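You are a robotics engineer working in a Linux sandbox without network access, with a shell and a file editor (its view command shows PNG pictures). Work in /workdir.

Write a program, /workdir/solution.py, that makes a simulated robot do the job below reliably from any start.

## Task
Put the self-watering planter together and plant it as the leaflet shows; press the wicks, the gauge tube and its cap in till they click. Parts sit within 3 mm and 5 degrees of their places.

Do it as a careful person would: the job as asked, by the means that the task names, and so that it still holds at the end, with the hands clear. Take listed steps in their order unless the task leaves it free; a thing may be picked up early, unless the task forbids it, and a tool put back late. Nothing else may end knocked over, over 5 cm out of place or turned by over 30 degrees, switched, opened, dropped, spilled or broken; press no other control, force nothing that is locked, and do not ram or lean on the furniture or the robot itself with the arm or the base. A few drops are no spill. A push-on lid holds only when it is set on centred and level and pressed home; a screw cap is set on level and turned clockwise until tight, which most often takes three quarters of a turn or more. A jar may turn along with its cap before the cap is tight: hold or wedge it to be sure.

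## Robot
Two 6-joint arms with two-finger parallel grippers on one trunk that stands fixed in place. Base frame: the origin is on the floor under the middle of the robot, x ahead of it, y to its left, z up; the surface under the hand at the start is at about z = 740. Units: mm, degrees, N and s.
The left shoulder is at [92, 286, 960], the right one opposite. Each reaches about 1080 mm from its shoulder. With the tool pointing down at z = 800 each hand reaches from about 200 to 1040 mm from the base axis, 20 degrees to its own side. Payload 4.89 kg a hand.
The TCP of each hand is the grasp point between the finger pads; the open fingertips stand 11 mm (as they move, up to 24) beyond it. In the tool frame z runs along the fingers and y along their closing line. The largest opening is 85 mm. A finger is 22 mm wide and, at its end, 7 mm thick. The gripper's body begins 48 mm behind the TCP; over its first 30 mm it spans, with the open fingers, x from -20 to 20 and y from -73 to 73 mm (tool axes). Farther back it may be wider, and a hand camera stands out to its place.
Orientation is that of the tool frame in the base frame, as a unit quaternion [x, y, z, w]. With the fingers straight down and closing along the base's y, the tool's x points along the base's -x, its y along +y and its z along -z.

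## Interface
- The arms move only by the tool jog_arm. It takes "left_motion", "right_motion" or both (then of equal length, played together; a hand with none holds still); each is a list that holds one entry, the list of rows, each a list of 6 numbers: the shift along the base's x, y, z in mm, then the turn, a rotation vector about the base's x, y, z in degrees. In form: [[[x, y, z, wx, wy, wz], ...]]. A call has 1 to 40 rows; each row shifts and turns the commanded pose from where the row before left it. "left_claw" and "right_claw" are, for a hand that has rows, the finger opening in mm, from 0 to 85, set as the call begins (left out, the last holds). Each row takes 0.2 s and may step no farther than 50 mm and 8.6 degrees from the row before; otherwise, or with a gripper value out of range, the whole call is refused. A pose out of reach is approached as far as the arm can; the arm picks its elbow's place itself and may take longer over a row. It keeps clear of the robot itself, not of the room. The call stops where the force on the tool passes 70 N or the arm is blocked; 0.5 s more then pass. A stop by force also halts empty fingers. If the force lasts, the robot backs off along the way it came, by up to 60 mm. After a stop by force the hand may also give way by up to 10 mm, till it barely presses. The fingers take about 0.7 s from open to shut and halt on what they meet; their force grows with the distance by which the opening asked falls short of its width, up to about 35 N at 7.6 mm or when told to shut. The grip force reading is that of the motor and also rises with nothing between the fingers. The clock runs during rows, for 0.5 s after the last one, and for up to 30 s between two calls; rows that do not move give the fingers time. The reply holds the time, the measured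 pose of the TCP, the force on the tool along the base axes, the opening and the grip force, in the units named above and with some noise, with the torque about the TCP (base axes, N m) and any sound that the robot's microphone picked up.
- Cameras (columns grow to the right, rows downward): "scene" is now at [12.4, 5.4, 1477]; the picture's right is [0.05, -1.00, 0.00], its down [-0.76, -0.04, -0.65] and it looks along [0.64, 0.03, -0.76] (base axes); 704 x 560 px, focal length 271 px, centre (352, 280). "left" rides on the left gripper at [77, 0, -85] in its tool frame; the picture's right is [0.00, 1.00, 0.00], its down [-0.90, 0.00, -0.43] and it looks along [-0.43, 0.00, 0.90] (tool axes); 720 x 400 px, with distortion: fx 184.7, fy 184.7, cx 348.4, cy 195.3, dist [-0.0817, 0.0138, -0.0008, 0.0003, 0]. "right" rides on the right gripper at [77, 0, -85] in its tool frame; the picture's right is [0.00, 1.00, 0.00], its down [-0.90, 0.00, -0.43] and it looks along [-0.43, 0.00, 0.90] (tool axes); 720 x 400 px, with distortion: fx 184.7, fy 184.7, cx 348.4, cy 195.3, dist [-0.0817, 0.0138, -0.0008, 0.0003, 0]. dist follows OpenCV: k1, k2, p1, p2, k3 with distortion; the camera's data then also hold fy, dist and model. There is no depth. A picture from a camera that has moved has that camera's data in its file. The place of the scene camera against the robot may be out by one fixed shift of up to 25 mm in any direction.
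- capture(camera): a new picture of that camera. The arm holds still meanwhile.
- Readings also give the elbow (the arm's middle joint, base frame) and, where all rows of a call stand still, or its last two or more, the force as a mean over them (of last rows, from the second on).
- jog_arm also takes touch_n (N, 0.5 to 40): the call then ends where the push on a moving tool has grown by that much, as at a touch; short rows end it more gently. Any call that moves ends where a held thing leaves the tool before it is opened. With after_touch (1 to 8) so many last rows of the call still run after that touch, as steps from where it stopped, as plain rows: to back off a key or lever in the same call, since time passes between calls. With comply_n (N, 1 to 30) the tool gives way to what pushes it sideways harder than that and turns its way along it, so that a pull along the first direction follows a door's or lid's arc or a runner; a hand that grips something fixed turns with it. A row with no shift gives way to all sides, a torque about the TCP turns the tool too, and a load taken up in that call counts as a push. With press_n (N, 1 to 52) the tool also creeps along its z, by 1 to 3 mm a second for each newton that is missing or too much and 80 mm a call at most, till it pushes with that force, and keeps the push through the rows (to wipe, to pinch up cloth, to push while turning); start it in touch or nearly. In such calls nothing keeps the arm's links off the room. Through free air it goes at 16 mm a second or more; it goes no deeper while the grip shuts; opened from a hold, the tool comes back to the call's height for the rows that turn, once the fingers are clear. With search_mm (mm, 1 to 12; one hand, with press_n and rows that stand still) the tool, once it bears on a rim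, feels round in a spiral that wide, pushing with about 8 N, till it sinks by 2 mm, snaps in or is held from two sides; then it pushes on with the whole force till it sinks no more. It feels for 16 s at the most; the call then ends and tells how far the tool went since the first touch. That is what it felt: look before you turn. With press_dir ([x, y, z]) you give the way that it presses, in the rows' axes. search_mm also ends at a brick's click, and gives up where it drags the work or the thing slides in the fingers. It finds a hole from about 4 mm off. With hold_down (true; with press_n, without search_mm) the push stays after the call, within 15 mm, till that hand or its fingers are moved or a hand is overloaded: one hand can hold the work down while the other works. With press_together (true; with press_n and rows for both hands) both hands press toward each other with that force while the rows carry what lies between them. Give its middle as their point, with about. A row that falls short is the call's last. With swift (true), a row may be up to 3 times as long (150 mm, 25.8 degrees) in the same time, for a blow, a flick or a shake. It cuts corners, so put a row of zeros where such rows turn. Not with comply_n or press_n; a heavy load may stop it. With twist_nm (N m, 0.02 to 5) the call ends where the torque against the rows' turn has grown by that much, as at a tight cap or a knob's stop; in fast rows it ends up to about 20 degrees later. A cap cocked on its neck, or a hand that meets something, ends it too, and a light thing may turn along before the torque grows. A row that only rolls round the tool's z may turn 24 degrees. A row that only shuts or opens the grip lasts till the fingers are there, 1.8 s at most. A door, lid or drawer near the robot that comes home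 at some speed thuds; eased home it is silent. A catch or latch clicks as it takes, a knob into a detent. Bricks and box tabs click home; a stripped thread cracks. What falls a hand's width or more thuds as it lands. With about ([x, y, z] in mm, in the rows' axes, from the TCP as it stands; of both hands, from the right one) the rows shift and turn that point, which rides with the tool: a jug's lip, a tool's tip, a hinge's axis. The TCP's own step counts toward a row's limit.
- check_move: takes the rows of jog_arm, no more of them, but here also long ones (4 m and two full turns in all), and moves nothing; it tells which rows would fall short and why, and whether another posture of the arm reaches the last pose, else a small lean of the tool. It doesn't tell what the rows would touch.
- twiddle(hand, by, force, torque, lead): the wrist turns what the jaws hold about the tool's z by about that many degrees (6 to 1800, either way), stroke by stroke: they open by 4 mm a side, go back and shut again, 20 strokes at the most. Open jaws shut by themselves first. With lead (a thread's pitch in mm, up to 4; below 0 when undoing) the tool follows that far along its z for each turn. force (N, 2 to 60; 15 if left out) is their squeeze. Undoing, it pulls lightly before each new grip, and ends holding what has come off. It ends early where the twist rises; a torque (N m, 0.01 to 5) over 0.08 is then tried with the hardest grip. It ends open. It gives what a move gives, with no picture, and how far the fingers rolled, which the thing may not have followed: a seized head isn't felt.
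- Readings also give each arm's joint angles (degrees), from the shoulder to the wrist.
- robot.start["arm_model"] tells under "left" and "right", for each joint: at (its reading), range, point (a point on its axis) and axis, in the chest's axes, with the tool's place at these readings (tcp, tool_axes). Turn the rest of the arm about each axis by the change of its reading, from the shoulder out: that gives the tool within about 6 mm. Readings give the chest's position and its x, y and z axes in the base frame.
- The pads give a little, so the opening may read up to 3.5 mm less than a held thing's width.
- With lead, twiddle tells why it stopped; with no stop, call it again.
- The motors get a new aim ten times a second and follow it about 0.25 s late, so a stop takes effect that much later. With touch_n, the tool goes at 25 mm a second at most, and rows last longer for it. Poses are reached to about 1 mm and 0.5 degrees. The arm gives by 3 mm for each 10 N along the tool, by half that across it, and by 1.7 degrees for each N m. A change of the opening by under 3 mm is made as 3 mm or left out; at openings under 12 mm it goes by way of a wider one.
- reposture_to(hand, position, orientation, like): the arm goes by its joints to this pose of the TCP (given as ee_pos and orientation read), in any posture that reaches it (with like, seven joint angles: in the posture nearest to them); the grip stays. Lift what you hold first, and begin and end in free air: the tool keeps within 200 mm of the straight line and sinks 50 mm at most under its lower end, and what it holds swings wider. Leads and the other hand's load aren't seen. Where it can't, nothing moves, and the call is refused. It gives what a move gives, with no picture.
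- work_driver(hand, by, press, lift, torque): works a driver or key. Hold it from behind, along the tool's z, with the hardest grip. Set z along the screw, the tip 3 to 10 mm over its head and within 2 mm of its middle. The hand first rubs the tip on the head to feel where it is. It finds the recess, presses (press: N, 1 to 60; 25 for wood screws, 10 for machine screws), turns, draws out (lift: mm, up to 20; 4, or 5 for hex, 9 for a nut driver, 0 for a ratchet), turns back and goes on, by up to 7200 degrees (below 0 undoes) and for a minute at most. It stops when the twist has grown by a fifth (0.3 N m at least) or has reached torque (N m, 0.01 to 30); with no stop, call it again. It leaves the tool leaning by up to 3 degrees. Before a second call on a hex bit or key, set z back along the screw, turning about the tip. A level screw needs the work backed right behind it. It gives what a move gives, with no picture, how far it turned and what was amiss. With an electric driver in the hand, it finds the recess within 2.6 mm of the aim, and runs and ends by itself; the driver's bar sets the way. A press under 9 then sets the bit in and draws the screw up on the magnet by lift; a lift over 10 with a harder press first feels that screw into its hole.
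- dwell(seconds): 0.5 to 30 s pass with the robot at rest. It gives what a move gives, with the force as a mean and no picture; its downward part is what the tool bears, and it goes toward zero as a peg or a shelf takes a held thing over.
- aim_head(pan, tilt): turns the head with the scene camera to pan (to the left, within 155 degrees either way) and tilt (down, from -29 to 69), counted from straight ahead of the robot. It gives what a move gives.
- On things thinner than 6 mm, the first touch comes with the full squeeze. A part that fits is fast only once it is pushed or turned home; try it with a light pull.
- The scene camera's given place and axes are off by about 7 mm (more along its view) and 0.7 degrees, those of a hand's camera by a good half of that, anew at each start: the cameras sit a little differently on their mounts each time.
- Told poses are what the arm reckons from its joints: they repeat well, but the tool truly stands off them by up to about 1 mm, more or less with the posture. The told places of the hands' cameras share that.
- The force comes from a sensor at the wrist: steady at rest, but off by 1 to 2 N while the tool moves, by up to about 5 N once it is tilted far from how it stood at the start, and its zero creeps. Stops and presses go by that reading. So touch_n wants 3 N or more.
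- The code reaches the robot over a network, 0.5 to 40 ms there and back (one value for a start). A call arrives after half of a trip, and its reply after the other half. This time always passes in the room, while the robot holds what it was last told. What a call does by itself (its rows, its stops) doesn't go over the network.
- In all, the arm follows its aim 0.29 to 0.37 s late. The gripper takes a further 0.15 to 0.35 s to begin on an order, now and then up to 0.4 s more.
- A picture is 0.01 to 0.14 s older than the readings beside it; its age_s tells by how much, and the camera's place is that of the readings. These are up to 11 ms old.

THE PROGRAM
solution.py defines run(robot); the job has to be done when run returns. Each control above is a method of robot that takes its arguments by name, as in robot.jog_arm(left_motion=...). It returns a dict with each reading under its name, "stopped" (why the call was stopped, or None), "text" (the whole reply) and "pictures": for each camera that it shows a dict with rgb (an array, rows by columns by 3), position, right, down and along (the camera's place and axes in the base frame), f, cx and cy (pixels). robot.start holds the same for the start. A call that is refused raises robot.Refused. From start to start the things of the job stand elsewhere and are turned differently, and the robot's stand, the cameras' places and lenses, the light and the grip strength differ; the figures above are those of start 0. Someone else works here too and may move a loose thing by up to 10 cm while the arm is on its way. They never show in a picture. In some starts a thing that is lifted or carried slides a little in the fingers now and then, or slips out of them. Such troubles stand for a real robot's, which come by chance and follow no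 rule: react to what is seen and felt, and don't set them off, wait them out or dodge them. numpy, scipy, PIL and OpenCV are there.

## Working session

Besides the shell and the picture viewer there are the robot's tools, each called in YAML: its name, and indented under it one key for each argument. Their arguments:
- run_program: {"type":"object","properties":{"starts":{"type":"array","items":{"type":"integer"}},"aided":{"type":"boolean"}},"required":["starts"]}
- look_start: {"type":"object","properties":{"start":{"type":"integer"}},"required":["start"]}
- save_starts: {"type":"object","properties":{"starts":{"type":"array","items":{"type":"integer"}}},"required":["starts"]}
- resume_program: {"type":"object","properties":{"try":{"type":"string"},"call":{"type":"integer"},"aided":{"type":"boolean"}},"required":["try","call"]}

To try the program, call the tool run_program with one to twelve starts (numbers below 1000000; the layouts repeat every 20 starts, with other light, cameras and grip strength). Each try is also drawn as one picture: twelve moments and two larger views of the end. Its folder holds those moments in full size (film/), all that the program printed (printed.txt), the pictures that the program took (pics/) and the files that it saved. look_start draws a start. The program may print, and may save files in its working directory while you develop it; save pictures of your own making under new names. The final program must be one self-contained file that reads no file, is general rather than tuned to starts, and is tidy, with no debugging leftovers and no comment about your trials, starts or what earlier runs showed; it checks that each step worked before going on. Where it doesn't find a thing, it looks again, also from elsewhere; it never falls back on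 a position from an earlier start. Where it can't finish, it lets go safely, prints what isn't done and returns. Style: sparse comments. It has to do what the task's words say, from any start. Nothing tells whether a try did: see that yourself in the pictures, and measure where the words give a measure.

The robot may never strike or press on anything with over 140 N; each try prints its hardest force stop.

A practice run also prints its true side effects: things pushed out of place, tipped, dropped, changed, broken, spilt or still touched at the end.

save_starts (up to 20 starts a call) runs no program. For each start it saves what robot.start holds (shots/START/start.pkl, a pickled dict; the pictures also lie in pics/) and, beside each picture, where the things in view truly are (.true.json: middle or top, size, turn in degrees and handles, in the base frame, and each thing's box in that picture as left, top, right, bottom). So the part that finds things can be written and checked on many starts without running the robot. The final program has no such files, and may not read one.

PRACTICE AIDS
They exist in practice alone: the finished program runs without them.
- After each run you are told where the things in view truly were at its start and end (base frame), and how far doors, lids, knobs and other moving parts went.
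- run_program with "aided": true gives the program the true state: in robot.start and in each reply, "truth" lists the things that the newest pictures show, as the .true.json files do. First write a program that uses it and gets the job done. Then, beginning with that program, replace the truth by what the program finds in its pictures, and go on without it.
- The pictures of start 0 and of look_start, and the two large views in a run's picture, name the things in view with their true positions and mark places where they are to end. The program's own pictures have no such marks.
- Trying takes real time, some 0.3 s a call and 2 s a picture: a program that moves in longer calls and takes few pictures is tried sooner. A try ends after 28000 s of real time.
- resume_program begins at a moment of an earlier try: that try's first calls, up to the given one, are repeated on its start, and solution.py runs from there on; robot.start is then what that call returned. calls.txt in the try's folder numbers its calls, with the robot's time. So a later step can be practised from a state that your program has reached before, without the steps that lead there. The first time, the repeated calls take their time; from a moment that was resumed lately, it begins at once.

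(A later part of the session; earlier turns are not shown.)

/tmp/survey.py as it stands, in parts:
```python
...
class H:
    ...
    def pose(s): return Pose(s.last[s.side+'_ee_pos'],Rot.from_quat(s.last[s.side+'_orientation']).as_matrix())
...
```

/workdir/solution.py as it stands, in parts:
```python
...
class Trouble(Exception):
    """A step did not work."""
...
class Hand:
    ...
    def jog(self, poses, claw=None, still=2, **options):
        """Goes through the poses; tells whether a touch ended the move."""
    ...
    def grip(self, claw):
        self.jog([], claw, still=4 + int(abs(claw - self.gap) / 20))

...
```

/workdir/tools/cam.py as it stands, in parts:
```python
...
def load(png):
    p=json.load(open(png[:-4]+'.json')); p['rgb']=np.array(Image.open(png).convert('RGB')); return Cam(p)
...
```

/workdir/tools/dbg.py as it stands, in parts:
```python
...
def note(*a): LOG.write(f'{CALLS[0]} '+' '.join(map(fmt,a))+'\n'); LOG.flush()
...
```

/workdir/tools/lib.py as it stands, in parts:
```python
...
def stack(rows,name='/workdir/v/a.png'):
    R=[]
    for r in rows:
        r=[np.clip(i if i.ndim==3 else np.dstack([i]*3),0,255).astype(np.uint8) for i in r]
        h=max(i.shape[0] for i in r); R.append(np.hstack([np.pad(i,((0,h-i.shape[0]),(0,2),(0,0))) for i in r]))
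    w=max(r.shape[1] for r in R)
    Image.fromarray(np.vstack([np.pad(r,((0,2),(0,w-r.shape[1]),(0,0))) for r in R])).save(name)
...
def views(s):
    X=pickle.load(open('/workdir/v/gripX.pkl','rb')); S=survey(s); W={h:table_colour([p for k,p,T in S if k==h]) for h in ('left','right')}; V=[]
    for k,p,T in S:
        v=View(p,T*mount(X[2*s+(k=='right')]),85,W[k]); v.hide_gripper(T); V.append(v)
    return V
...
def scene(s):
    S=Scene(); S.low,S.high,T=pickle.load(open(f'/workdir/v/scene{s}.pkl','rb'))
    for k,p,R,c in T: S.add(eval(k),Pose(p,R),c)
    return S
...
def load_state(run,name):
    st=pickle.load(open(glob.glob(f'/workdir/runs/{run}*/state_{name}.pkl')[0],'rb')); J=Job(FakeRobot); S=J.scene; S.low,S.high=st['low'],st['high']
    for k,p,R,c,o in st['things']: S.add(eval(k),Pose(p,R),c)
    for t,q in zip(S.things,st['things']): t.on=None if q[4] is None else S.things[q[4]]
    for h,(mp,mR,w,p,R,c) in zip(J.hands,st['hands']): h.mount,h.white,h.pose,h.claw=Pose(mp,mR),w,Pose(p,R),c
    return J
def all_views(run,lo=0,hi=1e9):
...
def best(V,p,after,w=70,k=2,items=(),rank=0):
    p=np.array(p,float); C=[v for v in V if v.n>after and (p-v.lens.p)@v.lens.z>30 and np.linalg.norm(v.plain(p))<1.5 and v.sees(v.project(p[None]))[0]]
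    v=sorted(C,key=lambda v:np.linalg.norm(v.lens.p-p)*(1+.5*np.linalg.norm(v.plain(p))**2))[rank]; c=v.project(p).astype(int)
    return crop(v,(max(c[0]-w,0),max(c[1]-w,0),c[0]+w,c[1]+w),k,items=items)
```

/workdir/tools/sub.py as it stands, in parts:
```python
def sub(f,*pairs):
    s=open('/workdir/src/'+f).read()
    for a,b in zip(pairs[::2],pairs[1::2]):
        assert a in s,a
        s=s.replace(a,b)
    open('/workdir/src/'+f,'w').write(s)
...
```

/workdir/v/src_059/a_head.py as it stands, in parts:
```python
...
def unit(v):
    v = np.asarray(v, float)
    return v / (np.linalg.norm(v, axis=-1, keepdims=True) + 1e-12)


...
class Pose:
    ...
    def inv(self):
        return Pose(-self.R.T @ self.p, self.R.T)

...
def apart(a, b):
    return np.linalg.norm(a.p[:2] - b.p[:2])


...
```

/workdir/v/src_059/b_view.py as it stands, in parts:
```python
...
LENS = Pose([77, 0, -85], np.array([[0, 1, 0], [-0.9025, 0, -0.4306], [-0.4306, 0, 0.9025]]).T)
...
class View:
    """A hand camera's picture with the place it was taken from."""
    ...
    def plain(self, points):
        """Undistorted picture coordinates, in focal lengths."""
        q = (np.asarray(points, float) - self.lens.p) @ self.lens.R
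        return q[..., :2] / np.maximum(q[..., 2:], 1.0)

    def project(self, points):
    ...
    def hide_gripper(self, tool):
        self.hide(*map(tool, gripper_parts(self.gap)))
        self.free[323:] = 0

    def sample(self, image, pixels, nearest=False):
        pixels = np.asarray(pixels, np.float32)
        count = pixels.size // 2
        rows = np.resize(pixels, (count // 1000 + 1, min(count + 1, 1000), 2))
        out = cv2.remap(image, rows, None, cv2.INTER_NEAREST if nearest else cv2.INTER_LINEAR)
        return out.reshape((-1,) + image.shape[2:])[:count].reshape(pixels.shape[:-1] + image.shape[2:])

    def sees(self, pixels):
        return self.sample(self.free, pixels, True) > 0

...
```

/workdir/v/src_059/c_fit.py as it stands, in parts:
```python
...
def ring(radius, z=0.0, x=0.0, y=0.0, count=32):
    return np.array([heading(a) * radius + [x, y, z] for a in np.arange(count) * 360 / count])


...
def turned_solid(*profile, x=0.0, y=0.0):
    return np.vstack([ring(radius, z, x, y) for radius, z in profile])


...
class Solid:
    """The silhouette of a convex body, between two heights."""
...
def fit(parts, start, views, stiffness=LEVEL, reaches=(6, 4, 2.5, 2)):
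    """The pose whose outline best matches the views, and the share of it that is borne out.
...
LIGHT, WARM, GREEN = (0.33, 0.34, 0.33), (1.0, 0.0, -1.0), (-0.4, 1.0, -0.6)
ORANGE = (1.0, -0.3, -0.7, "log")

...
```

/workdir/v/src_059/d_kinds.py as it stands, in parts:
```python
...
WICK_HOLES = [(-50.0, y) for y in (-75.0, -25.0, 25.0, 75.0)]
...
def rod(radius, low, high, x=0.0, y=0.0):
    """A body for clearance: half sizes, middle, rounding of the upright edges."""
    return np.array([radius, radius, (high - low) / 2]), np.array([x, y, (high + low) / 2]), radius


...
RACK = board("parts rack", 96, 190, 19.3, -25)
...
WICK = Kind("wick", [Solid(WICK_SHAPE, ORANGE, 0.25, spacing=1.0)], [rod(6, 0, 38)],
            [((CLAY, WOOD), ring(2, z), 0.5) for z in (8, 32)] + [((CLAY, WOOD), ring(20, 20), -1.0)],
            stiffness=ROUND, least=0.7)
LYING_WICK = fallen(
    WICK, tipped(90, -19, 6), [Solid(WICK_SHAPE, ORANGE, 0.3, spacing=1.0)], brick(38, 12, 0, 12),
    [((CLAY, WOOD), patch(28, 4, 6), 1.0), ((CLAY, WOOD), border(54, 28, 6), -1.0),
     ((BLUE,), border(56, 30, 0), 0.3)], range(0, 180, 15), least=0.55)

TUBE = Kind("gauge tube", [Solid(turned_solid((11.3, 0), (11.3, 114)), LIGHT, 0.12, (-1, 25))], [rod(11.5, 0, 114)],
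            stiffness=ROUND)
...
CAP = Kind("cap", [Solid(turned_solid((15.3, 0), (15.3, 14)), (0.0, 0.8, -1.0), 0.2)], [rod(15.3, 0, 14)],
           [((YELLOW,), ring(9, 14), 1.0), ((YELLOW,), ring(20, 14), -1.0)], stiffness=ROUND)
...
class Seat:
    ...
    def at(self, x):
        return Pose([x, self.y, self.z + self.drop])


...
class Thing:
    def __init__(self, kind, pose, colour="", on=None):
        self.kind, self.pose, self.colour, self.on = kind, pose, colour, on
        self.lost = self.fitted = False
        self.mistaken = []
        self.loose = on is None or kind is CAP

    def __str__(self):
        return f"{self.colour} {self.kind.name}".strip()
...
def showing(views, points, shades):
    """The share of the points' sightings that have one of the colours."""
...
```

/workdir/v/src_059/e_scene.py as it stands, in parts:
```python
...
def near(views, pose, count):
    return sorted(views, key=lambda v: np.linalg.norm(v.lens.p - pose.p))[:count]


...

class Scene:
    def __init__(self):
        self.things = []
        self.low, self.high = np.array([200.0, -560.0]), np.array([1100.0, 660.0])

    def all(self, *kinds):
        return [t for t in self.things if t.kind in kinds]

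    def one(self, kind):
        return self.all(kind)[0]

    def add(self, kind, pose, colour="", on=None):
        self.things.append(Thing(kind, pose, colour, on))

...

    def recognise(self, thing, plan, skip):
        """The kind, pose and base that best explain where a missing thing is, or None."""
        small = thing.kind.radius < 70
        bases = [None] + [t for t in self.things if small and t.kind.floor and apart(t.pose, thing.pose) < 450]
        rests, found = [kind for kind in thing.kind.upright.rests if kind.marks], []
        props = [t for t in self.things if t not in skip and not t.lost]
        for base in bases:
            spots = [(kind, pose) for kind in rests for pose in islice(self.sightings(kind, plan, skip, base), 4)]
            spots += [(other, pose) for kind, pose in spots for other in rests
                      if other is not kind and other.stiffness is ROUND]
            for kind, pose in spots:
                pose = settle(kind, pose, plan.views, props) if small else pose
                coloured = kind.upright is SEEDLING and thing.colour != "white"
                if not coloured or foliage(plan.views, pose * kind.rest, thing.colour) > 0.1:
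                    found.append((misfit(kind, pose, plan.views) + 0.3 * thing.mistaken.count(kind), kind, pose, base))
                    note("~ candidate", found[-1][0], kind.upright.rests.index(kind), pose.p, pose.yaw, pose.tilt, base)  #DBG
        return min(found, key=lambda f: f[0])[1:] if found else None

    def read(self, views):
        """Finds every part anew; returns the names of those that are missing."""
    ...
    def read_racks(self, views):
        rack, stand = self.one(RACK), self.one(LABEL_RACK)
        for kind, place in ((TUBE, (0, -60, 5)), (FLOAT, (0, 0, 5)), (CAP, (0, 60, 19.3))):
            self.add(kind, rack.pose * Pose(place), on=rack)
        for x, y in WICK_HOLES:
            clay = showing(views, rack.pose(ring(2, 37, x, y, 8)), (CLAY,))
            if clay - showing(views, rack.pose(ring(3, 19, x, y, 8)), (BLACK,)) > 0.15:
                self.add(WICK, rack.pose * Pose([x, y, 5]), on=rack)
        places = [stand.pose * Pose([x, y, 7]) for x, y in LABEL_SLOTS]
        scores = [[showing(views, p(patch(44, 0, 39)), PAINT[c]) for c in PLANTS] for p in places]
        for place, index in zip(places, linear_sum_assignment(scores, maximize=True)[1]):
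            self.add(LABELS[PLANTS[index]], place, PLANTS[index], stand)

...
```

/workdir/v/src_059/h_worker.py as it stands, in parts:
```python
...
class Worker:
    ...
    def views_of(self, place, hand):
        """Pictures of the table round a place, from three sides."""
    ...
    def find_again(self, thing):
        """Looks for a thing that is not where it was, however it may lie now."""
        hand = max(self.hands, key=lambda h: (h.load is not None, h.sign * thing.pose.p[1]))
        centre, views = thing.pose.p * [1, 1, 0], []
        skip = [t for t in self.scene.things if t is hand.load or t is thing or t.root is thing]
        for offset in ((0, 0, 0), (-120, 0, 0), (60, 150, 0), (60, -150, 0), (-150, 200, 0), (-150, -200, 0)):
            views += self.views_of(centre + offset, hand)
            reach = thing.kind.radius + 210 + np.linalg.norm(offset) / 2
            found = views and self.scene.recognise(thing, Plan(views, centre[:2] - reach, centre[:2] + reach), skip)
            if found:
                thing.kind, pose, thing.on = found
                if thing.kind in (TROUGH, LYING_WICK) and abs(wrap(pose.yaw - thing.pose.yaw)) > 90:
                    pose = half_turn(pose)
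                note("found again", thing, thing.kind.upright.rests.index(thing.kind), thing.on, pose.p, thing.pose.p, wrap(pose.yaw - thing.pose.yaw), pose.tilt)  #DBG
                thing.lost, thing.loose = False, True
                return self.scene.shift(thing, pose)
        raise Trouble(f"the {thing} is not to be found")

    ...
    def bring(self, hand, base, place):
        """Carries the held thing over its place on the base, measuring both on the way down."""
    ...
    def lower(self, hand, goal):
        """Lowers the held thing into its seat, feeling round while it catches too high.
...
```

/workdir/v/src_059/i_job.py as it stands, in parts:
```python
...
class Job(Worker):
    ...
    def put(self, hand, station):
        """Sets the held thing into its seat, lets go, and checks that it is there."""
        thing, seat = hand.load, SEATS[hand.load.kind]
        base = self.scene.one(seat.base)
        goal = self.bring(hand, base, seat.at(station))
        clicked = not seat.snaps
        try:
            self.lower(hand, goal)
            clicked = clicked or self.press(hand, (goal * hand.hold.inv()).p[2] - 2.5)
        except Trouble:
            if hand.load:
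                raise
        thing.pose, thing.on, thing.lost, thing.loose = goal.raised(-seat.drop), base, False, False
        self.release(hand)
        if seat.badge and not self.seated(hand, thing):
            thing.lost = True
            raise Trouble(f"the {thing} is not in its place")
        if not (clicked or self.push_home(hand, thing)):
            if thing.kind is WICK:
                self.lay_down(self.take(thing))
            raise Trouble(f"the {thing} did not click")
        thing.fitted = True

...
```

```bash
cd /workdir && export OMP_NUM_THREADS=1 && cat > /tmp/e1.py <<'E'
exec(open('tools/sub.py').read())
sub('c_fit.py','ORANGE = (1.0, -0.3, -0.7, "log")','ORANGE, COLD = (1.0, -0.3, -0.7, "log"), (-1.0, 0.0, 1.0, "log")')
sub('d_kinds.py','''[Solid(turned_solid((11.3, 0), (11.3, 114)), LIGHT, 0.12, (-1, 25))], [rod(11.5, 0, 114)],''',
 '''[Solid(turned_solid((11.3, 0), (11.3, 114)), COLD, 0.25, (14, 60))], [rod(11.5, 0, 114)],''',
 '''        self.loose = on is None or kind is CAP
''','''        self.loose = on is None or kind is CAP
        self.slot = None if self.loose else (on, on.pose.inv() * pose)
''')
sub('e_scene.py','''class Scene:
''','''def in_slot(kind, pose, views):
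    """Whether a part stands in a slot of its rack."""
    if kind is WICK:
        head, hole = pose(ring(2, 32, count=8)), pose(ring(3, 14, count=8))
        return showing(views, head, (CLAY,)) - showing(views, hole, (BLACK,)) > 0.15
    return fit(kind.edges, pose, near(views, pose, 3), (3, 3, 1e6, 1e8, 1e8, 1e8), (3, 2))[1] > 0.25


class Scene:
''','''        for x, y in WICK_HOLES:
            clay = showing(views, rack.pose(ring(2, 37, x, y, 8)), (CLAY,))
            if clay - showing(views, rack.pose(ring(3, 19, x, y, 8)), (BLACK,)) > 0.15:
                self.add(WICK, rack.pose * Pose([x, y, 5]), on=rack)
''','''        for place in (rack.pose * Pose([x, y, 5]) for x, y in WICK_HOLES):
            if in_slot(WICK, place, views):
                self.add(WICK, place, on=rack)
''')
sub('h_worker.py','''            views += self.views_of(centre + offset, hand)
''','''            views += self.views_of(centre + offset, hand)
            if views and self.scene.put_back(thing, views):
                note("back in its slot", thing)  #DBG
                return None
''')
sub('e_scene.py','''    def recognise(self, thing, plan, skip):
''','''    def put_back(self, thing, views):
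        """Tells whether a missing part has dropped into the slot it came from, and notes that."""
        if thing.slot is None:
            return False
        rack, place = thing.slot
        if apart(rack.pose * place, thing.pose) > 90 or not in_slot(thing.kind.upright, rack.pose * place, views):
            return False
        thing.kind, thing.pose, thing.on = thing.kind.upright, rack.pose * place, rack
        thing.lost = thing.loose = False
        return True

    def recognise(self, thing, plan, skip):
''')
sub('i_job.py','''        goal = self.bring(hand, base, seat.at(station))
        clicked = not seat.snaps
        try:
            self.lower(hand, goal)
''','''        goal, clicked = base.pose * seat.at(station), not seat.snaps
        try:
            goal = self.bring(hand, base, seat.at(station))
            self.lower(hand, goal)
''','''            if hand.load:
                raise
        thing.pose, thing.on''','''            if hand.load or apart(thing.pose, goal) > 25:
                raise
        thing.pose, thing.on''')
E
python /tmp/e1.py; cat src/a_head.py | sed -n 1,105p; cat tools/build.py
```

```text
"""Assembles and plants the self-watering planter in the order of its leaflet.

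Each hand camera is calibrated on its own gripper's outline. Things are found by
matching their known shapes against several pictures, and measured again from close
by before each grasp. Units: mm, degrees, N.
"""
from contextlib import suppress
from functools import lru_cache
from itertools import islice

import cv2
import numpy as np
from scipy.optimize import linear_sum_assignment
from scipy.spatial.transform import Rotation as Rot

TABLE = 740.0
UP = np.array([0.0, 0.0, 1.0])
DOWN = Rot.from_quat([0, 1, 0, 0])
STILL = [0.0] * 6


class Trouble(Exception):
    """A step did not work."""


def unit(v):
    v = np.asarray(v, float)
    return v / (np.linalg.norm(v, axis=-1, keepdims=True) + 1e-12)


def wrap(angle):
    return (angle + 180) % 360 - 180


def spin(rotvec):
    return Rot.from_rotvec(np.asarray(rotvec, float), degrees=True).as_matrix()


def swing(a, b):
    """The smallest turn, as a rotation vector, that takes direction a to b."""
    axis = np.cross(a, b)
    return unit(axis) * np.degrees(np.arctan2(np.linalg.norm(axis), np.dot(a, b)))


def heading(angle):
    return np.array([np.cos(np.radians(angle)), np.sin(np.radians(angle)), 0.0])


class Pose:
    def __init__(self, p=(0, 0, 0), R=np.eye(3)):
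        self.p = np.array(p, float)
        self.R = np.array(R, float)

    def __call__(self, points):
        return np.asarray(points, float) @ self.R.T + self.p

    def __mul__(self, other):
        return Pose(self(other.p), self.R @ other.R)

    def inv(self):
        return Pose(-self.R.T @ self.p, self.R.T)

    def moved(self, shift):
        return Pose(self.p + shift, self.R)

    def raised(self, dz):
        return self.moved(UP * dz)

    def backed(self, by):
        return self.moved(-self.z * by)

    def turned(self, rotvec):
        return Pose(self.p, spin(rotvec) @ self.R)

    def at_height(self, z):
        return self.raised(z - self.p[2])

    @property
    def z(self):
        return self.R[:, 2]

    @property
    def yaw(self):
        return np.degrees(np.arctan2(self.R[1, 0], self.R[0, 0]))

    @property
    def tilt(self):
        return np.degrees(np.arccos(np.clip(self.R[2, 2], -1, 1)))


def flat(x, y, yaw=0.0, z=TABLE):
    return Pose([x, y, z], spin([0, 0, yaw]))


def tool_pose(p, yaw=0.0, lean=(0, 0, 0)):
    """Fingers down, the camera looking toward yaw; lean is a turn added to that."""
    return Pose(p, spin(lean) @ spin([0, 0, yaw]) @ DOWN.as_matrix())


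def apart(a, b):
    return np.linalg.norm(a.p[:2] - b.p[:2])


def turn_between(a, b):
    return Rot.from_matrix(b.R @ a.R.T).as_rotvec(degrees=True)
"""build.py final | build.py [until=NAME] [from=RUN/NAME]"""
import sys,glob,base64,pickle,re
src=''.join(open(f).read() for f in sorted(glob.glob('/workdir/src/*.py')))
a=dict(x.split('=') for x in sys.argv[1:] if '=' in x)
if 'final' in sys.argv: src=''.join(l for l in src.splitlines(True) if '#DBG' not in l)
else:
    state=''
    if 'from' in a:
        r,n=a['from'].split('/'); b=open(glob.glob(f'/workdir/runs/{r}*/state_{n}.pkl')[0],'rb').read(); state=base64.b64encode(b).decode(); print('call',pickle.loads(b)['call'])
    src+=f'\nSTATE={state!r}\nUNTIL={a.get("until","").replace("_"," ")!r}\n'+open('/workdir/tools/dbg.py').read()
open('/workdir/solution.py','w').write(src); compile(src,'s','exec')
```

```bash
cd /workdir && sed -i 's/^                return None$/                return/; s/^                return self.scene.shift(thing, pose)$/                self.scene.shift(thing, pose)\n                return/' src/h_worker.py && python tools/build.py from=059_start142/purple_label
```

```text
call 646
```

resume_program:
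  try: "059_start142"
  call: 646
  aided: true

```text
start 142: the program ran to its end; ended at 1329 s after 40 calls; force stops 0; side effects: none; picture: runs/061_start142/film.png
truly, at the start (base frame, mm): stoneware trough middle [607.0, 91.0, 777.0], turned 94.0 degrees; planter deck middle [751.0, 78.0, 752.0], turned -89.0 degrees; gauge float middle [775.0, 395.0, 799.0], turned 180.0 degrees; mesh basket middle [534.0, 453.0, 762.0], turned 122.0 degrees; green shamrock seedling middle [526.0, -162.0, 790.0], turned 152.0 degrees; green plant label middle [727.0, -241.0, 769.0], turned -111.0 degrees; mesh basket middle [513.0, 356.0, 762.0], turned 34.0 degrees; pink cyclamen seedling middle [565.0, -292.0, 792.0], turned 80.0 degrees; pink plant label middle [768.0, -257.0, 769.0], turned -111.0 degrees; mesh basket middle [657.0, 357.0, 762.0], turned -174.0 degrees; purple shamrock seedling middle [622.0, -218.0, 790.0], turned 46.0 degrees; purple plant label middle [797.0, -182.0, 769.0], turned -111.0 degrees; mesh basket middle [645.0, 449.0, 762.0], turned 164.0 degrees; white cyclamen seedling middle [959.0, -249.0, 792.0], turned 180.0 degrees; white plant label middle [756.0, -167.0, 769.0], turned -111.0 degrees; clay wick middle [825.0, 470.0, 764.0], turned 180.0 degrees
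truly, at the end (base frame, mm): stoneware trough middle [606.0, 91.0, 777.0], turned 94.0 degrees; planter deck middle [606.0, 90.0, 818.0], turned 94.0 degrees; gauge float middle [583.0, 239.0, 802.0], turned 169.0 degrees; mesh basket middle [604.0, -48.0, 805.0], turned 91.0 degrees; green shamrock seedling middle [605.0, -49.0, 837.0], turned 167.0 degrees; green plant label middle [657.0, -45.0, 839.0], turned 94.0 degrees; mesh basket middle [593.0, 99.0, 805.0], turned -120.0 degrees; pink cyclamen seedling middle [599.0, 27.0, 839.0], turned 106.0 degrees; pink plant label middle [768.0, -257.0, 769.0], turned -111.0 degrees; mesh basket middle [587.0, 172.0, 805.0], turned -126.0 degrees; purple shamrock seedling middle [592.0, 99.0, 837.0], turned 106.0 degrees; purple plant label middle [645.0, 103.0, 839.0], turned 94.0 degrees; mesh basket middle [599.0, 25.0, 805.0], turned 14.0 degrees; white cyclamen seedling middle [587.0, 172.0, 839.0], turned 171.0 degrees; white plant label middle [639.0, 178.0, 839.0], turned 94.0 degrees; clay wick middle [605.0, -48.0, 767.0], turned 180.0 degrees
```

View /workdir/runs/061_start142/film.png

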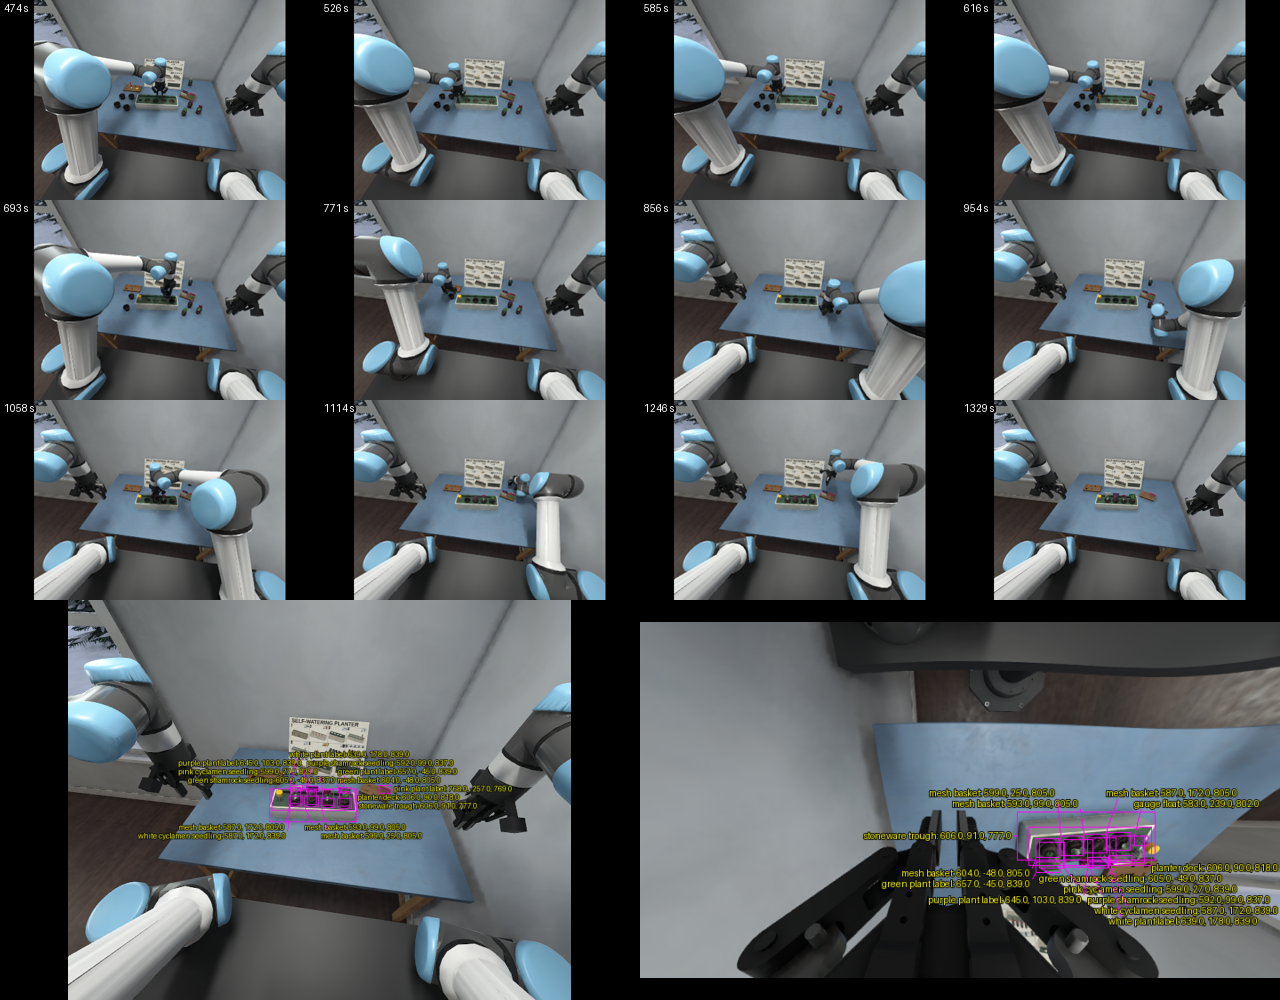

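```bash
cd /workdir && export OMP_NUM_THREADS=1 && grep -v '^[0-9]* ~' runs/061_start142/log.txt | head -14; grep -E '^6(2[6-9]|3[0-9]|4[0-5]) ' runs/059_start142/log.txt | grep -v ' ~ [lr] '| cut -c1-150; cat > /tmp/t4.py <<'E'
exec(open('tools/lib.py').read())
for r in ('059_start142','061_start142'):
  for v in list(all_views(r,630))[:10]: print(v.n,[(q['centre'],q['tilt'],q['yaw']) for q in (v.truth or []) if 'pink' in q['name'] and 'label' in q['name']])
E
python /tmp/t4.py
```

```text
646 == purple label
646 take purple label [796.4 -181.7 747.0] right score 10.31 yaw [-0.0 0.0 0.0] -110.87
648    T off pink label [650.2 30.4 839.0] [117.8 -287.4 -70.0] tilt 0
648   see label rack q 0.85 by [0.2 0.0 -0.0] -0.06
650   see label rack q 0.75 by [0.0 0.1 -0.0] 0.05
652   gap 4.00 force [-0.4 0.4 0.5]
654 bring purple label score 10.07 [0.2 0.1 -0.0] 94.23
656   held purple label q 0.67 [0.0 0.5 -0.0] [-0.0 0.0 -0.0] gap 4.00
656   see trough q 0.87 by [0.5 0.0 -0.0] -0.06
658   held purple label q 0.49 [0.0 -0.0 -0.0] [-0.0 0.0 0.0] gap 4.00
658   see trough q 0.85 by [-0.2 -0.0 -0.0] -0.05
660   over [-0.3 0.5 15.4] [-0.2 0.2 -0.3] [-0.2 0.2 0.4]
661   lower [-0.1 0.6 -2.4] 0.15 [-0.1 0.2 0.4]
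665 == white label
627 ~ view 627
627 ~ badge 1.00
627 == pink label
627 take pink label [767.8 -256.1 747.0] right score 10.26 yaw [-0.0 0.0 0.0] -110.98
629 ~ view 629
629   see label rack q 0.85 by [0.1 -0.1 -0.0] 0.05
631 ~ view 631
631   see label rack q 0.83 by [-0.1 -0.2 -0.0] 0.07
633   gap 4.00 force [0.2 0.6 0.3]
635 bring pink label score 10.23 [-0.1 -0.2 0.0] 94.43
637    T held pink label [0.8 -2.0 -3.5] tilt 1 yaw -0.62
637 ~ view 637
637   held pink label q 1.00 [-0.1 0.1 -0.1] [-0.0 -0.3 -0.0] gap 4.00
637   see trough q 0.90 by [0.1 0.4 -0.0] 0.03
637 ~ slots 0.82 [-0.3 0.9 66.0]
639    T held pink label [0.3 -1.2 -3.0] tilt 0 yaw -0.62
639 ~ view 639
639   held pink label q 0.93 [-0.2 0.0 -0.1] [-0.0 -0.4 0.0] gap 4.00
639   see trough q 0.91 by [0.0 -0.3 -0.0] -0.07
639 ~ slots 0.00 [-0.3 0.9 66.0]
641   over [1.1 -0.6 15.8] [-0.1 -0.2 -0.4] [-0.0 0.5 0.3]
642    ! stopped in row 20 (right hand): the force on the tool changed by as much as was asked; the commanded pose now lies on the row's line, as far 
642   lower [0.8 -0.2 -0.8] 0.08 [-0.3 -0.4 4.1]
631 [([768.0, -257.0, 769.0], 0, -111.0)]
637 [([637.0, 58.0, 924.0], 1, 94.0)]
639 [([651.0, 30.0, 880.0], 0, 94.0)]
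646 [([651.0, 29.0, 839.0], 0, 94.0)]
648 [([651.0, 29.0, 839.0], 0, 94.0)]
650 [([651.0, 29.0, 839.0], 0, 94.0)]
658 [([651.0, 29.0, 839.0], 0, 94.0)]
660 [([651.0, 29.0, 839.0], 0, 94.0)]
662 [([651.0, 29.0, 839.0], 0, 94.0)]
664 [([651.0, 29.0, 839.0], 0, 94.0)]
648 [([768.0, -257.0, 769.0], 0, -111.0)]
650 [([768.0, -257.0, 769.0], 0, -111.0)]
656 [([768.0, -257.0, 769.0], 0, -111.0)]
658 [([768.0, -257.0, 769.0], 0, -111.0)]
665 [([768.0, -257.0, 769.0], 0, -111.0)]
667 [([768.0, -257.0, 769.0], 0, -111.0)]
669 [([768.0, -257.0, 769.0], 0, -111.0)]
675 [([768.0, -257.0, 769.0], 0, -111.0)]
677 [([768.0, -257.0, 769.0], 0, -111.0)]
684 [([768.0, -257.0, 769.0], 0, -111.0)]
```

```bash
cd /workdir && cat >> tools/dbg.py <<'E'

def inject_lift(names,height=0):
    """Lets the named things fall once, early in their lift."""
    real=Hand.lift; left=list(names)
    def lift(self,by,stride,**o):
        t=self.load
        if t and by==65 and str(t) in left:
            left.remove(str(t))
            if height: real(self,height,5)
            self.load=None; t.pose,t.lost=self.pose*self.hold,True
            with suppress(Trouble): self.grip(self.gap+14)
            with suppress(Trouble): self.jog([],still=4)
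            note('INJECT',t,t.pose.p); raise Trouble('injected')
        return real(self,by,stride,**o)
    Hand.lift=lift
E
python tools/build.py && echo "inject_lift(['wick','gauge tube','float','cap','pink label','white label'])" >> solution.py
```

```text
(no output)
```

run_program:
  starts: [160,162,166]
  aided: true

```text
start 160: the program ran to its end; ended at 1445 s after 843 calls; force stops 0; side effects: none; picture: runs/062_start160/film.png
truly, at the start (base frame, mm): stoneware trough middle [645.0, 70.0, 777.0], turned -90.0 degrees; planter deck middle [779.0, 97.0, 752.0], turned -89.0 degrees; gauge float middle [775.0, 395.0, 799.0], turned -180.0 degrees; mesh basket middle [533.0, 134.0, 762.0], turned 78.0 degrees; green shamrock seedling middle [595.0, -190.0, 790.0], turned -29.0 degrees; green plant label middle [781.0, -298.0, 769.0], turned -61.0 degrees; mesh basket middle [588.0, 319.0, 762.0], turned 172.0 degrees; pink cyclamen seedling middle [577.0, -267.0, 792.0], turned -165.0 degrees; pink plant label middle [820.0, -277.0, 769.0], turned -61.0 degrees; mesh basket middle [690.0, 363.0, 762.0], turned 29.0 degrees; purple shamrock seedling middle [471.0, -200.0, 790.0], turned 85.0 degrees; purple plant label middle [781.0, -207.0, 769.0], turned -61.0 degrees; mesh basket middle [955.0, 343.0, 762.0], turned 85.0 degrees; white cyclamen seedling middle [416.0, 25.0, 792.0], turned 166.0 degrees; white plant label middle [742.0, -228.0, 769.0], turned -61.0 degrees; clay wick middle [825.0, 470.0, 764.0], turned 180.0 degrees
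truly, at the end (base frame, mm): stoneware trough middle [645.0, 70.0, 777.0], turned -90.0 degrees; planter deck middle [645.0, 70.0, 818.0], turned -90.0 degrees; mesh basket middle [658.0, 207.0, 805.0], turned 93.0 degrees; green shamrock seedling middle [657.0, 208.0, 837.0], turned -14.0 degrees; green plant label middle [605.0, 207.0, 839.0], turned -90.0 degrees; mesh basket middle [659.0, -14.0, 805.0], turned -113.0 degrees; pink cyclamen seedling middle [658.0, 132.0, 839.0], turned -137.0 degrees; pink plant label middle [606.0, 133.0, 839.0], turned -90.0 degrees; mesh basket middle [657.0, 59.0, 805.0], turned -16.0 degrees; purple shamrock seedling middle [657.0, 59.0, 837.0], turned 115.0 degrees; purple plant label middle [606.0, 60.0, 839.0], turned -90.0 degrees; mesh basket middle [658.0, 133.0, 805.0], turned 161.0 degrees; white cyclamen seedling middle [659.0, -14.0, 839.0], turned -178.0 degrees; white plant label middle [605.0, -15.0, 839.0], turned -89.0 degrees; gauge tube middle [657.0, -80.0, 806.0], turned 137.0 degrees; gauge cap middle [657.0, -80.0, 860.0], turned 150.0 degrees
Trouble: injected.
Trouble: injected.
Trouble: injected.
Trouble: injected.
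Trouble: injected.
Trouble: injected.

start 162: the program ran to its end; ended at 746 s after 350 calls; force stops 0; side effects: none; picture: runs/062_start162/film.png
truly, at the start (base frame, mm): stoneware trough middle [607.0, 91.0, 777.0], turned 94.0 degrees; planter deck middle [751.0, 78.0, 752.0], turned -89.0 degrees; gauge float middle [775.0, 395.0, 799.0], turned 180.0 degrees; mesh basket middle [534.0, 453.0, 762.0], turned 122.0 degrees; green shamrock seedling middle [526.0, -162.0, 790.0], turned 152.0 degrees; green plant label middle [727.0, -241.0, 769.0], turned -111.0 degrees; mesh basket middle [513.0, 356.0, 762.0], turned 34.0 degrees; pink cyclamen seedling middle [565.0, -292.0, 792.0], turned 80.0 degrees; pink plant label middle [768.0, -257.0, 769.0], turned -111.0 degrees; mesh basket middle [657.0, 357.0, 762.0], turned -174.0 degrees; purple shamrock seedling middle [622.0, -218.0, 790.0], turned 46.0 degrees; purple plant label middle [797.0, -182.0, 769.0], turned -111.0 degrees; mesh basket middle [645.0, 449.0, 762.0], turned 164.0 degrees; white cyclamen seedling middle [959.0, -249.0, 792.0], turned 180.0 degrees; white plant label middle [756.0, -167.0, 769.0], turned -111.0 degrees; clay wick middle [825.0, 470.0, 764.0], turned 180.0 degrees
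truly, at the end (base frame, mm): stoneware trough middle [607.0, 91.0, 777.0], turned 94.0 degrees; planter deck middle [751.0, 78.0, 752.0], turned -89.0 degrees; gauge float middle [775.0, 395.0, 799.0], turned 180.0 degrees; mesh basket middle [534.0, 453.0, 762.0], turned 122.0 degrees; green shamrock seedling middle [526.0, -162.0, 790.0], turned 152.0 degrees; green plant label middle [727.0, -241.0, 769.0], turned -111.0 degrees; mesh basket middle [513.0, 356.0, 762.0], turned 34.0 degrees; pink cyclamen seedling middle [565.0, -292.0, 792.0], turned 80.0 degrees; pink plant label middle [768.0, -257.0, 769.0], turned -111.0 degrees; mesh basket middle [657.0, 357.0, 762.0], turned -174.0 degrees; purple shamrock seedling middle [622.0, -218.0, 790.0], turned 46.0 degrees; purple plant label middle [797.0, -182.0, 769.0], turned -111.0 degrees; mesh basket middle [645.0, 449.0, 762.0], turned 164.0 degrees; white cyclamen seedling middle [959.0, -249.0, 792.0], turned 180.0 degrees; white plant label middle [756.0, -167.0, 769.0], turned -111.0 degrees; clay wick middle [723.0, 443.0, 746.0], turned -12.0 degrees
Trouble: injected.
Trouble: could not take the wick.
Trouble: could not take the wick.
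Trouble: could not take the wick.
Trouble: could not take the wick.
Trouble: could not take the wick.
Trouble: could not take the wick.
Trouble: could not take the wick.
Trouble: could not take the wick.
Not done: wick 2, wick 3, wick 4, deck, tube, float, cap, basket 1, basket 2, basket 3, basket 4, green seedling, pink seedling, purple seedling, white seedling, green label, pink label, purple label, white label

start 166: the program ran to its end; ended at 1394 s after 784 calls; force stops 0; side effects: none; picture: runs/062_start166/film.png
truly, at the start (base frame, mm): stoneware trough middle [514.0, -45.0, 777.0], turned 171.0 degrees; planter deck middle [787.0, 20.0, 752.0], turned -90.0 degrees; gauge float middle [809.0, 335.0, 799.0], turned -154.0 degrees; mesh basket middle [562.0, 324.0, 762.0], turned -63.0 degrees; green shamrock seedling middle [723.0, -229.0, 790.0], turned -174.0 degrees; green plant label middle [814.0, -352.0, 769.0], turned -94.0 degrees; mesh basket middle [660.0, 114.0, 762.0], turned -13.0 degrees; pink cyclamen seedling middle [486.0, -341.0, 792.0], turned -33.0 degrees; pink plant label middle [858.0, -355.0, 769.0], turned -94.0 degrees; mesh basket middle [459.0, 308.0, 762.0], turned 127.0 degrees; purple shamrock seedling middle [633.0, -233.0, 790.0], turned 61.0 degrees; purple plant label middle [863.0, -275.0, 769.0], turned -94.0 degrees; mesh basket middle [670.0, 324.0, 762.0], turned 171.0 degrees; white cyclamen seedling middle [665.0, -335.0, 792.0], turned 119.0 degrees; white plant label middle [819.0, -272.0, 769.0], turned -94.0 degrees; clay wick middle [822.0, 424.0, 764.0], turned -154.0 degrees
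truly, at the end (base frame, mm): stoneware trough middle [514.0, -45.0, 777.0], turned 171.0 degrees; planter deck middle [514.0, -45.0, 818.0], turned 171.0 degrees; mesh basket middle [574.0, -68.0, 805.0], turned 50.0 degrees; green shamrock seedling middle [649.0, -79.0, 837.0], turned -159.0 degrees; green plant label middle [657.0, -27.0, 839.0], turned 171.0 degrees; mesh basket middle [503.0, -56.0, 805.0], turned -57.0 degrees; pink cyclamen seedling middle [575.0, -67.0, 839.0], turned 45.0 degrees; pink plant label middle [584.0, -16.0, 839.0], turned 171.0 degrees; mesh basket middle [429.0, -43.0, 805.0], turned 65.0 degrees; purple shamrock seedling middle [501.0, -55.0, 837.0], turned 90.0 degrees; purple plant label middle [511.0, -4.0, 839.0], turned 171.0 degrees; mesh basket middle [649.0, -79.0, 805.0], turned 96.0 degrees; white cyclamen seedling middle [428.0, -44.0, 839.0], turned -158.0 degrees; white plant label middle [438.0, 7.0, 839.0], turned 171.0 degrees; clay wick middle [429.0, -44.0, 767.0], turned 75.0 degrees; gauge tube middle [364.0, -34.0, 806.0], turned 139.0 degrees
Trouble: injected.
Trouble: injected.
Trouble: injected.
Trouble: injected.
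Trouble: injected.
Trouble: injected.
```

```bash
cd /workdir && export OMP_NUM_THREADS=1 && for s in 160 166; do grep -E 'INJECT|back in|found again' runs/062_start$s/log.txt | cut -c1-110; done; grep -v '^[0-9]* ~' runs/062_start162/log.txt | grep -A42 INJECT | cut -c1-140
```

```text
44 INJECT wick [825.6 470.1 765.7]
52 back in its slot wick
130 found again basket 0 None [690.8 363.2 740.0] [690.7 363.2 740.0] 0.00 0.00
246 INJECT gauge tube [776.2 455.0 765.1]
254 back in its slot gauge tube
290 INJECT float [776.5 395.0 764.9]
298 back in its slot float
328 INJECT cap [775.9 335.5 778.7]
336 found again cap 0 parts rack [775.6 335.0 759.3] [775.9 335.5 778.7] -0.12 0.00
761 INJECT pink label [819.2 -276.3 766.9]
767 back in its slot pink label
814 INJECT white label [741.7 -228.6 767.2]
822 back in its slot white label
44 INJECT wick [821.7 424.3 765.0]
52 back in its slot wick
235 INJECT gauge tube [783.7 388.8 764.5]
243 back in its slot gauge tube
277 INJECT float [810.1 335.3 765.4]
285 back in its slot float
315 INJECT cap [836.2 280.1 779.8]
323 found again cap 0 parts rack [836.2 280.1 759.3] [836.2 280.1 779.8] 0.04 0.00
414 found again basket 0 None [557.9 297.3 740.0] [459.0 307.6 740.0] 0.00 0.00
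702 INJECT pink label [858.3 -353.9 766.8]
708 back in its slot pink label
755 INJECT white label [819.5 -271.7 767.0]
763 back in its slot white label
44 INJECT wick [824.7 469.8 765.4]
44 TROUBLE injected
52 back in its slot wick
52 take wick [825.0 469.6 745.0] left score 6.70 yaw [-11.0 19.1 0.0] 30.00
54   see parts rack q 0.96 by [-0.2 0.0 0.0] -0.03
56   see parts rack q 0.96 by [0.1 -0.3 0.0] 0.02
58   gap 11.90 force [0.9 0.5 -0.1]
60 bring wick score 13.32 [-11.4 18.9 0.0] 30.12
62   held wick q 1.00 [1.1 -0.1 0.2] [-0.0 -0.1 0.0] gap 11.90
62   see trough q 0.93 by [0.5 -0.3 -0.0] -0.03
64   held wick q 1.00 [-0.0 -0.0 0.0] [0.0 0.3 0.0] gap 11.90
64   see trough q 0.90 by [-0.1 0.3 0.0] 0.07
66   over [0.0 0.2 17.2] [0.3 -0.0 -0.1] [0.6 -0.3 0.0]
67    ! stopped in row 20 (left hand): the force on the tool changed by as much as was asked; the commanded pose now lies on the row's line,
67   lower [0.4 0.1 0.4] 0.37 [0.7 -0.2 0.8]
71    ! None heard: snap
71   press True 1.64 [-3.2 1.2 15.9]
76 == wick 2
76 take wick [824.9 419.3 745.0] left score 12.62 yaw [-0.0 -0.0 0.0] 15.00
78   see parts rack q 0.88 by [0.5 -0.1 0.0] -0.04
80   see parts rack q 0.82 by [-0.0 0.2 0.0] -0.04
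82   gap 0.00 force [-0.7 -0.6 0.4]
84 take wick [825.4 419.3 745.0] left score 10.96 yaw [-0.0 -0.0 0.0] 165.00
86   see parts rack q 0.81 by [-0.1 -0.1 0.0] -0.01
88   see parts rack q 0.73 by [-0.4 -0.1 0.0] 0.02
90   gap 0.00 force [-0.1 -0.5 0.3]
92 take wick [825.0 419.1 745.0] left score 6.63 yaw [15.6 15.6 -0.0] -45.00
94   see parts rack q 0.90 by [0.3 0.5 0.0] -0.04
96   see parts rack q 0.90 by [-0.2 0.0 0.0] 0.01
98   gap 0.00 force [-0.9 0.1 0.2]
100 take wick [825.2 419.6 745.0] left score 6.62 yaw [-0.0 -0.0 0.0] 15.00
102   see parts rack q 0.88 by [0.3 -0.2 0.0] 0.02
104   see parts rack q 0.82 by [-0.0 -0.3 0.0] 0.03
106   gap 0.00 force [-0.2 -0.6 1.0]
108 TROUBLE could not take the wick
110 take wick [825.4 419.2 745.0] left score 12.62 yaw [-0.0 -0.0 0.0] 15.00
112   see parts rack q 0.94 by [-0.1 0.1 0.0] 0.09
114   see parts rack q 0.81 by [0.4 -0.1 0.0] -0.01
116   gap 0.00 force [-0.4 -0.7 0.9]
118 take wick [825.6 419.3 745.0] left score 10.96 yaw [-0.0 -0.0 0.0] 165.00
120   see parts rack q 0.78 by [-0.4 0.0 0.0] -0.04
122   see parts rack q 0.73 by [-0.2 0.0 0.0] -0.04
124   gap 0.00 force [-0.2 -0.7 0.8]
```

```bash
cd /workdir && export OMP_NUM_THREADS=1 && cat tools/surveys.py; cat > /tmp/t5.py <<'E'
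exec(open('tools/lib.py').read())
def survey_views(run):
    d=sorted(glob.glob(f'/workdir/runs/{run}*'))[-1]; A=[a for a in pickle.load(open(d+'/views.pkl','rb')) if not a['things']][:16]
    F=[f for f in sorted(glob.glob(d+'/pics/*.png'),key=lambda f:int(os.path.basename(f).split('_')[0])) if 'scene' not in f and '/000_' not in f][:16]; V=[]
    for r,f in zip(A,F):
        p=json.load(open(f[:-4]+'.json')); p['rgb']=np.array(Image.open(f).convert('RGB'))
        T=Pose(*r['pose']); assert np.linalg.norm(p['position']-T(LENS.p))<12
        v=View(p,T*Pose(*r['mount']),max(r['gap']-.4,0),r['white']); v.hide_gripper(T); V.append(v)
    return V
V=survey_views('062_start162'); J=load_state('062_start162','wick_1'); rack=J.scene.one(RACK)
for x,y in WICK_HOLES:
    pose=rack.pose*Pose([x,y,5]); head, hole = pose(ring(2, 32, count=8)), pose(ring(3, 14, count=8))
    print(pose.p,showing(V,head,(CLAY,)),showing(V,hole,(BLACK,)))
for i,v in enumerate(V): v.n=i+1
stack([[best(V,rack.pose([-40,0,20]),0,w=75,k=2,rank=i) for i in range(3)]])
E
python /tmp/t5.py
```

```text
"""surveys.py RUN..: replays Scene.read on logged surveys"""
exec(open('/workdir/tools/lib.py').read())
for run in sys.argv[1:]:
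  for d in sorted(glob.glob(f'/workdir/runs/{run}*')):
    A=pickle.load(open(d+'/views.pkl','rb'))[:16]; F=[f for f in sorted(glob.glob(d+'/pics/*.png'),key=lambda f:int(os.path.basename(f).split('_')[0])) if '/000_' not in f][:16]; V=[]
    for r,f in zip(A,F):
        p=json.load(open(f[:-4]+'.json')); p['rgb']=np.array(Image.open(f).convert('RGB')); T=Pose(*r['pose']); v=View(p,T*Pose(*r['mount']),84.6,r['white']); v.hide_gripper(T); V.append(v)
    S=Scene(); miss=S.read(V); old=load_state(d.split('/')[-1],'wick_1').scene
    e=max((min(apart(t.pose,o.pose)+abs(wrap(t.pose.yaw-o.pose.yaw))*(t.kind.radius>70)*3 for o in old.all(t.kind)),str(t)) for t in S.things)
    print(d[-3:],miss or '',round(e[0],1),e[1],end=' | ')
[825.   469.84 745.  ] 0.8393714731066009 0.12113134611542796
[825.08 419.84 745.  ] 0.48679605992023417 0.22685263604678557
[825.15 369.84 745.  ] 0.18000953253383203 0.29564703440950885
[825.23 319.84 745.  ] 0.45584118945603197 0.36996047633259105
```

View /workdir/v/a.png

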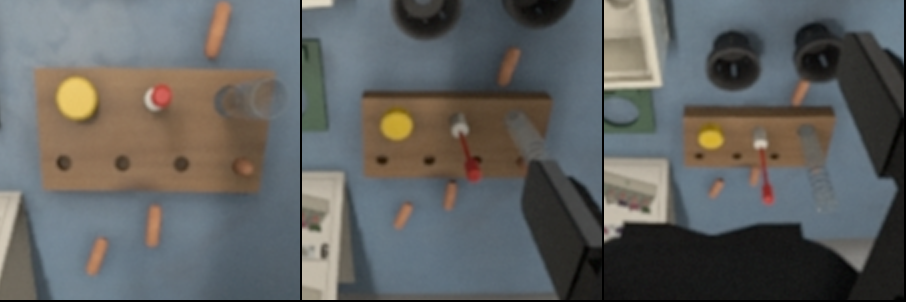

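```bash
cd /workdir && export OMP_NUM_THREADS=1 && cat >> tools/lib.py <<'E'
def survey_views(run):
    d=sorted(glob.glob(f'/workdir/runs/{run}*'))[-1]; A=[a for a in pickle.load(open(d+'/views.pkl','rb')) if not a['things']][:16]
    F=[f for f in sorted(glob.glob(d+'/pics/*.png'),key=lambda f:int(os.path.basename(f).split('_')[0])) if 'scene' not in f and '/000_' not in f][:16]; V=[]
    for r,f in zip(A,F):
        p=json.load(open(f[:-4]+'.json')); p['rgb']=np.array(Image.open(f).convert('RGB'))
        T=Pose(*r['pose']); assert np.linalg.norm(p['position']-T(LENS.p))<12
        v=View(p,T*Pose(*r['mount']),max(r['gap']-.4,0),r['white']); v.hide_gripper(T); v.n=len(V)+1; V.append(v)
    return V
def surveyed():
    seen={}
    for d in sorted(glob.glob('/workdir/runs/*')):
        if os.path.exists(d+'/state_wick_1.pkl') and os.path.exists(d+'/state_survey.pkl') and int(d.split('/')[-1][:3])>=30: seen[d.split('_start')[1]]=d.split('/')[-1]
    return list(seen.values())
E
cat > /tmp/t6.py <<'E'
exec(open('tools/lib.py').read())
out=[]
for run in surveyed():
    try: V=survey_views(run); J=load_state(run,'wick_1')
    except Exception as e: print(run,'skip',repr(e)[:40]); continue
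    rack=J.scene.one(RACK); n=len(J.scene.all(LYING_WICK))
    for i,(x,y) in enumerate(WICK_HOLES):
        pose=rack.pose*Pose([x,y,5]); has=any(apart(t.pose,pose)<5 for t in J.scene.all(WICK))
        if run=='062_start162' and i==1: has=False
        rows=[]
        for v in V:
            ray=pose.p-v.lens.p
            if ray@v.lens.z<30 or np.linalg.norm(v.plain(pose.p))>1.6: continue
            P=[pose(ring(2,14,count=8)),pose(ring(12,14,count=16)),pose(ring(1.5,30,count=8))]; px=[v.project(p) for p in P]
            if not all(v.sees(p).all() for p in px): continue
            c=[np.median(v.sample(np.log(v.raw/v.white+.02),p),0) for p in px]
            rows.append(np.r_[np.linalg.norm(ray),-unit(ray)[2],c[0]-c[1],c[2]-c[1]])
        out.append((run,i,has,np.array(rows)))
pickle.dump(out,open('/tmp/holes.pkl','wb'))
def rep(name,f):
    a=np.array([f(r) for _,_,h,r in out if h]); b=np.array([f(r) for _,_,h,r in out if not h]); print(name,len(a),np.percentile(a,[0,5,50,95,100]),len(b),np.percentile(b,[0,5,50,95,100]))
w=lambda r:r[:,1]**2/r[:,0]**4
rep('red hole',lambda r:np.average(r[:,2],weights=w(r)))
rep('red hole nearest',lambda r:r[np.argmax(w(r)),2])
rep('orange head',lambda r:np.average(r[:,5:8]@[1,-.3,-.7],weights=w(r)))
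rep('r-g head',lambda r:np.average(r[:,5:8]@[1,-1,0],weights=w(r)))
rep('r-g hole',lambda r:np.average(r[:,2:5]@[1,-1,0],weights=w(r)))
rep('combo',lambda r:np.average(r[:,2:5]@[3,-2,0],weights=w(r)))
E
python /tmp/t6.py
```

```text
red hole 42 [-0.06 -0.06  0.04  0.14  0.17] 126 [-1.26 -1.09 -0.93 -0.73 -0.65]
red hole nearest 42 [-0.04 -0.01  0.13  0.31  0.35] 126 [-1.48 -1.09 -0.82 -0.64 -0.55]
orange head 42 [0.08 0.09 0.12 0.17 0.2 ] 126 [-0.13 -0.08  0.03  0.22  0.33]
r-g head 42 [0.08 0.09 0.11 0.16 0.17] 126 [-0.07 -0.05  0.01  0.1   0.25]
r-g hole 42 [0.09 0.1  0.13 0.19 0.19] 126 [-0.01  0.03  0.07  0.14  0.23]
combo 42 [0.15 0.22 0.32 0.41 0.44] 126 [-1.08 -0.97 -0.8  -0.5  -0.34]
```

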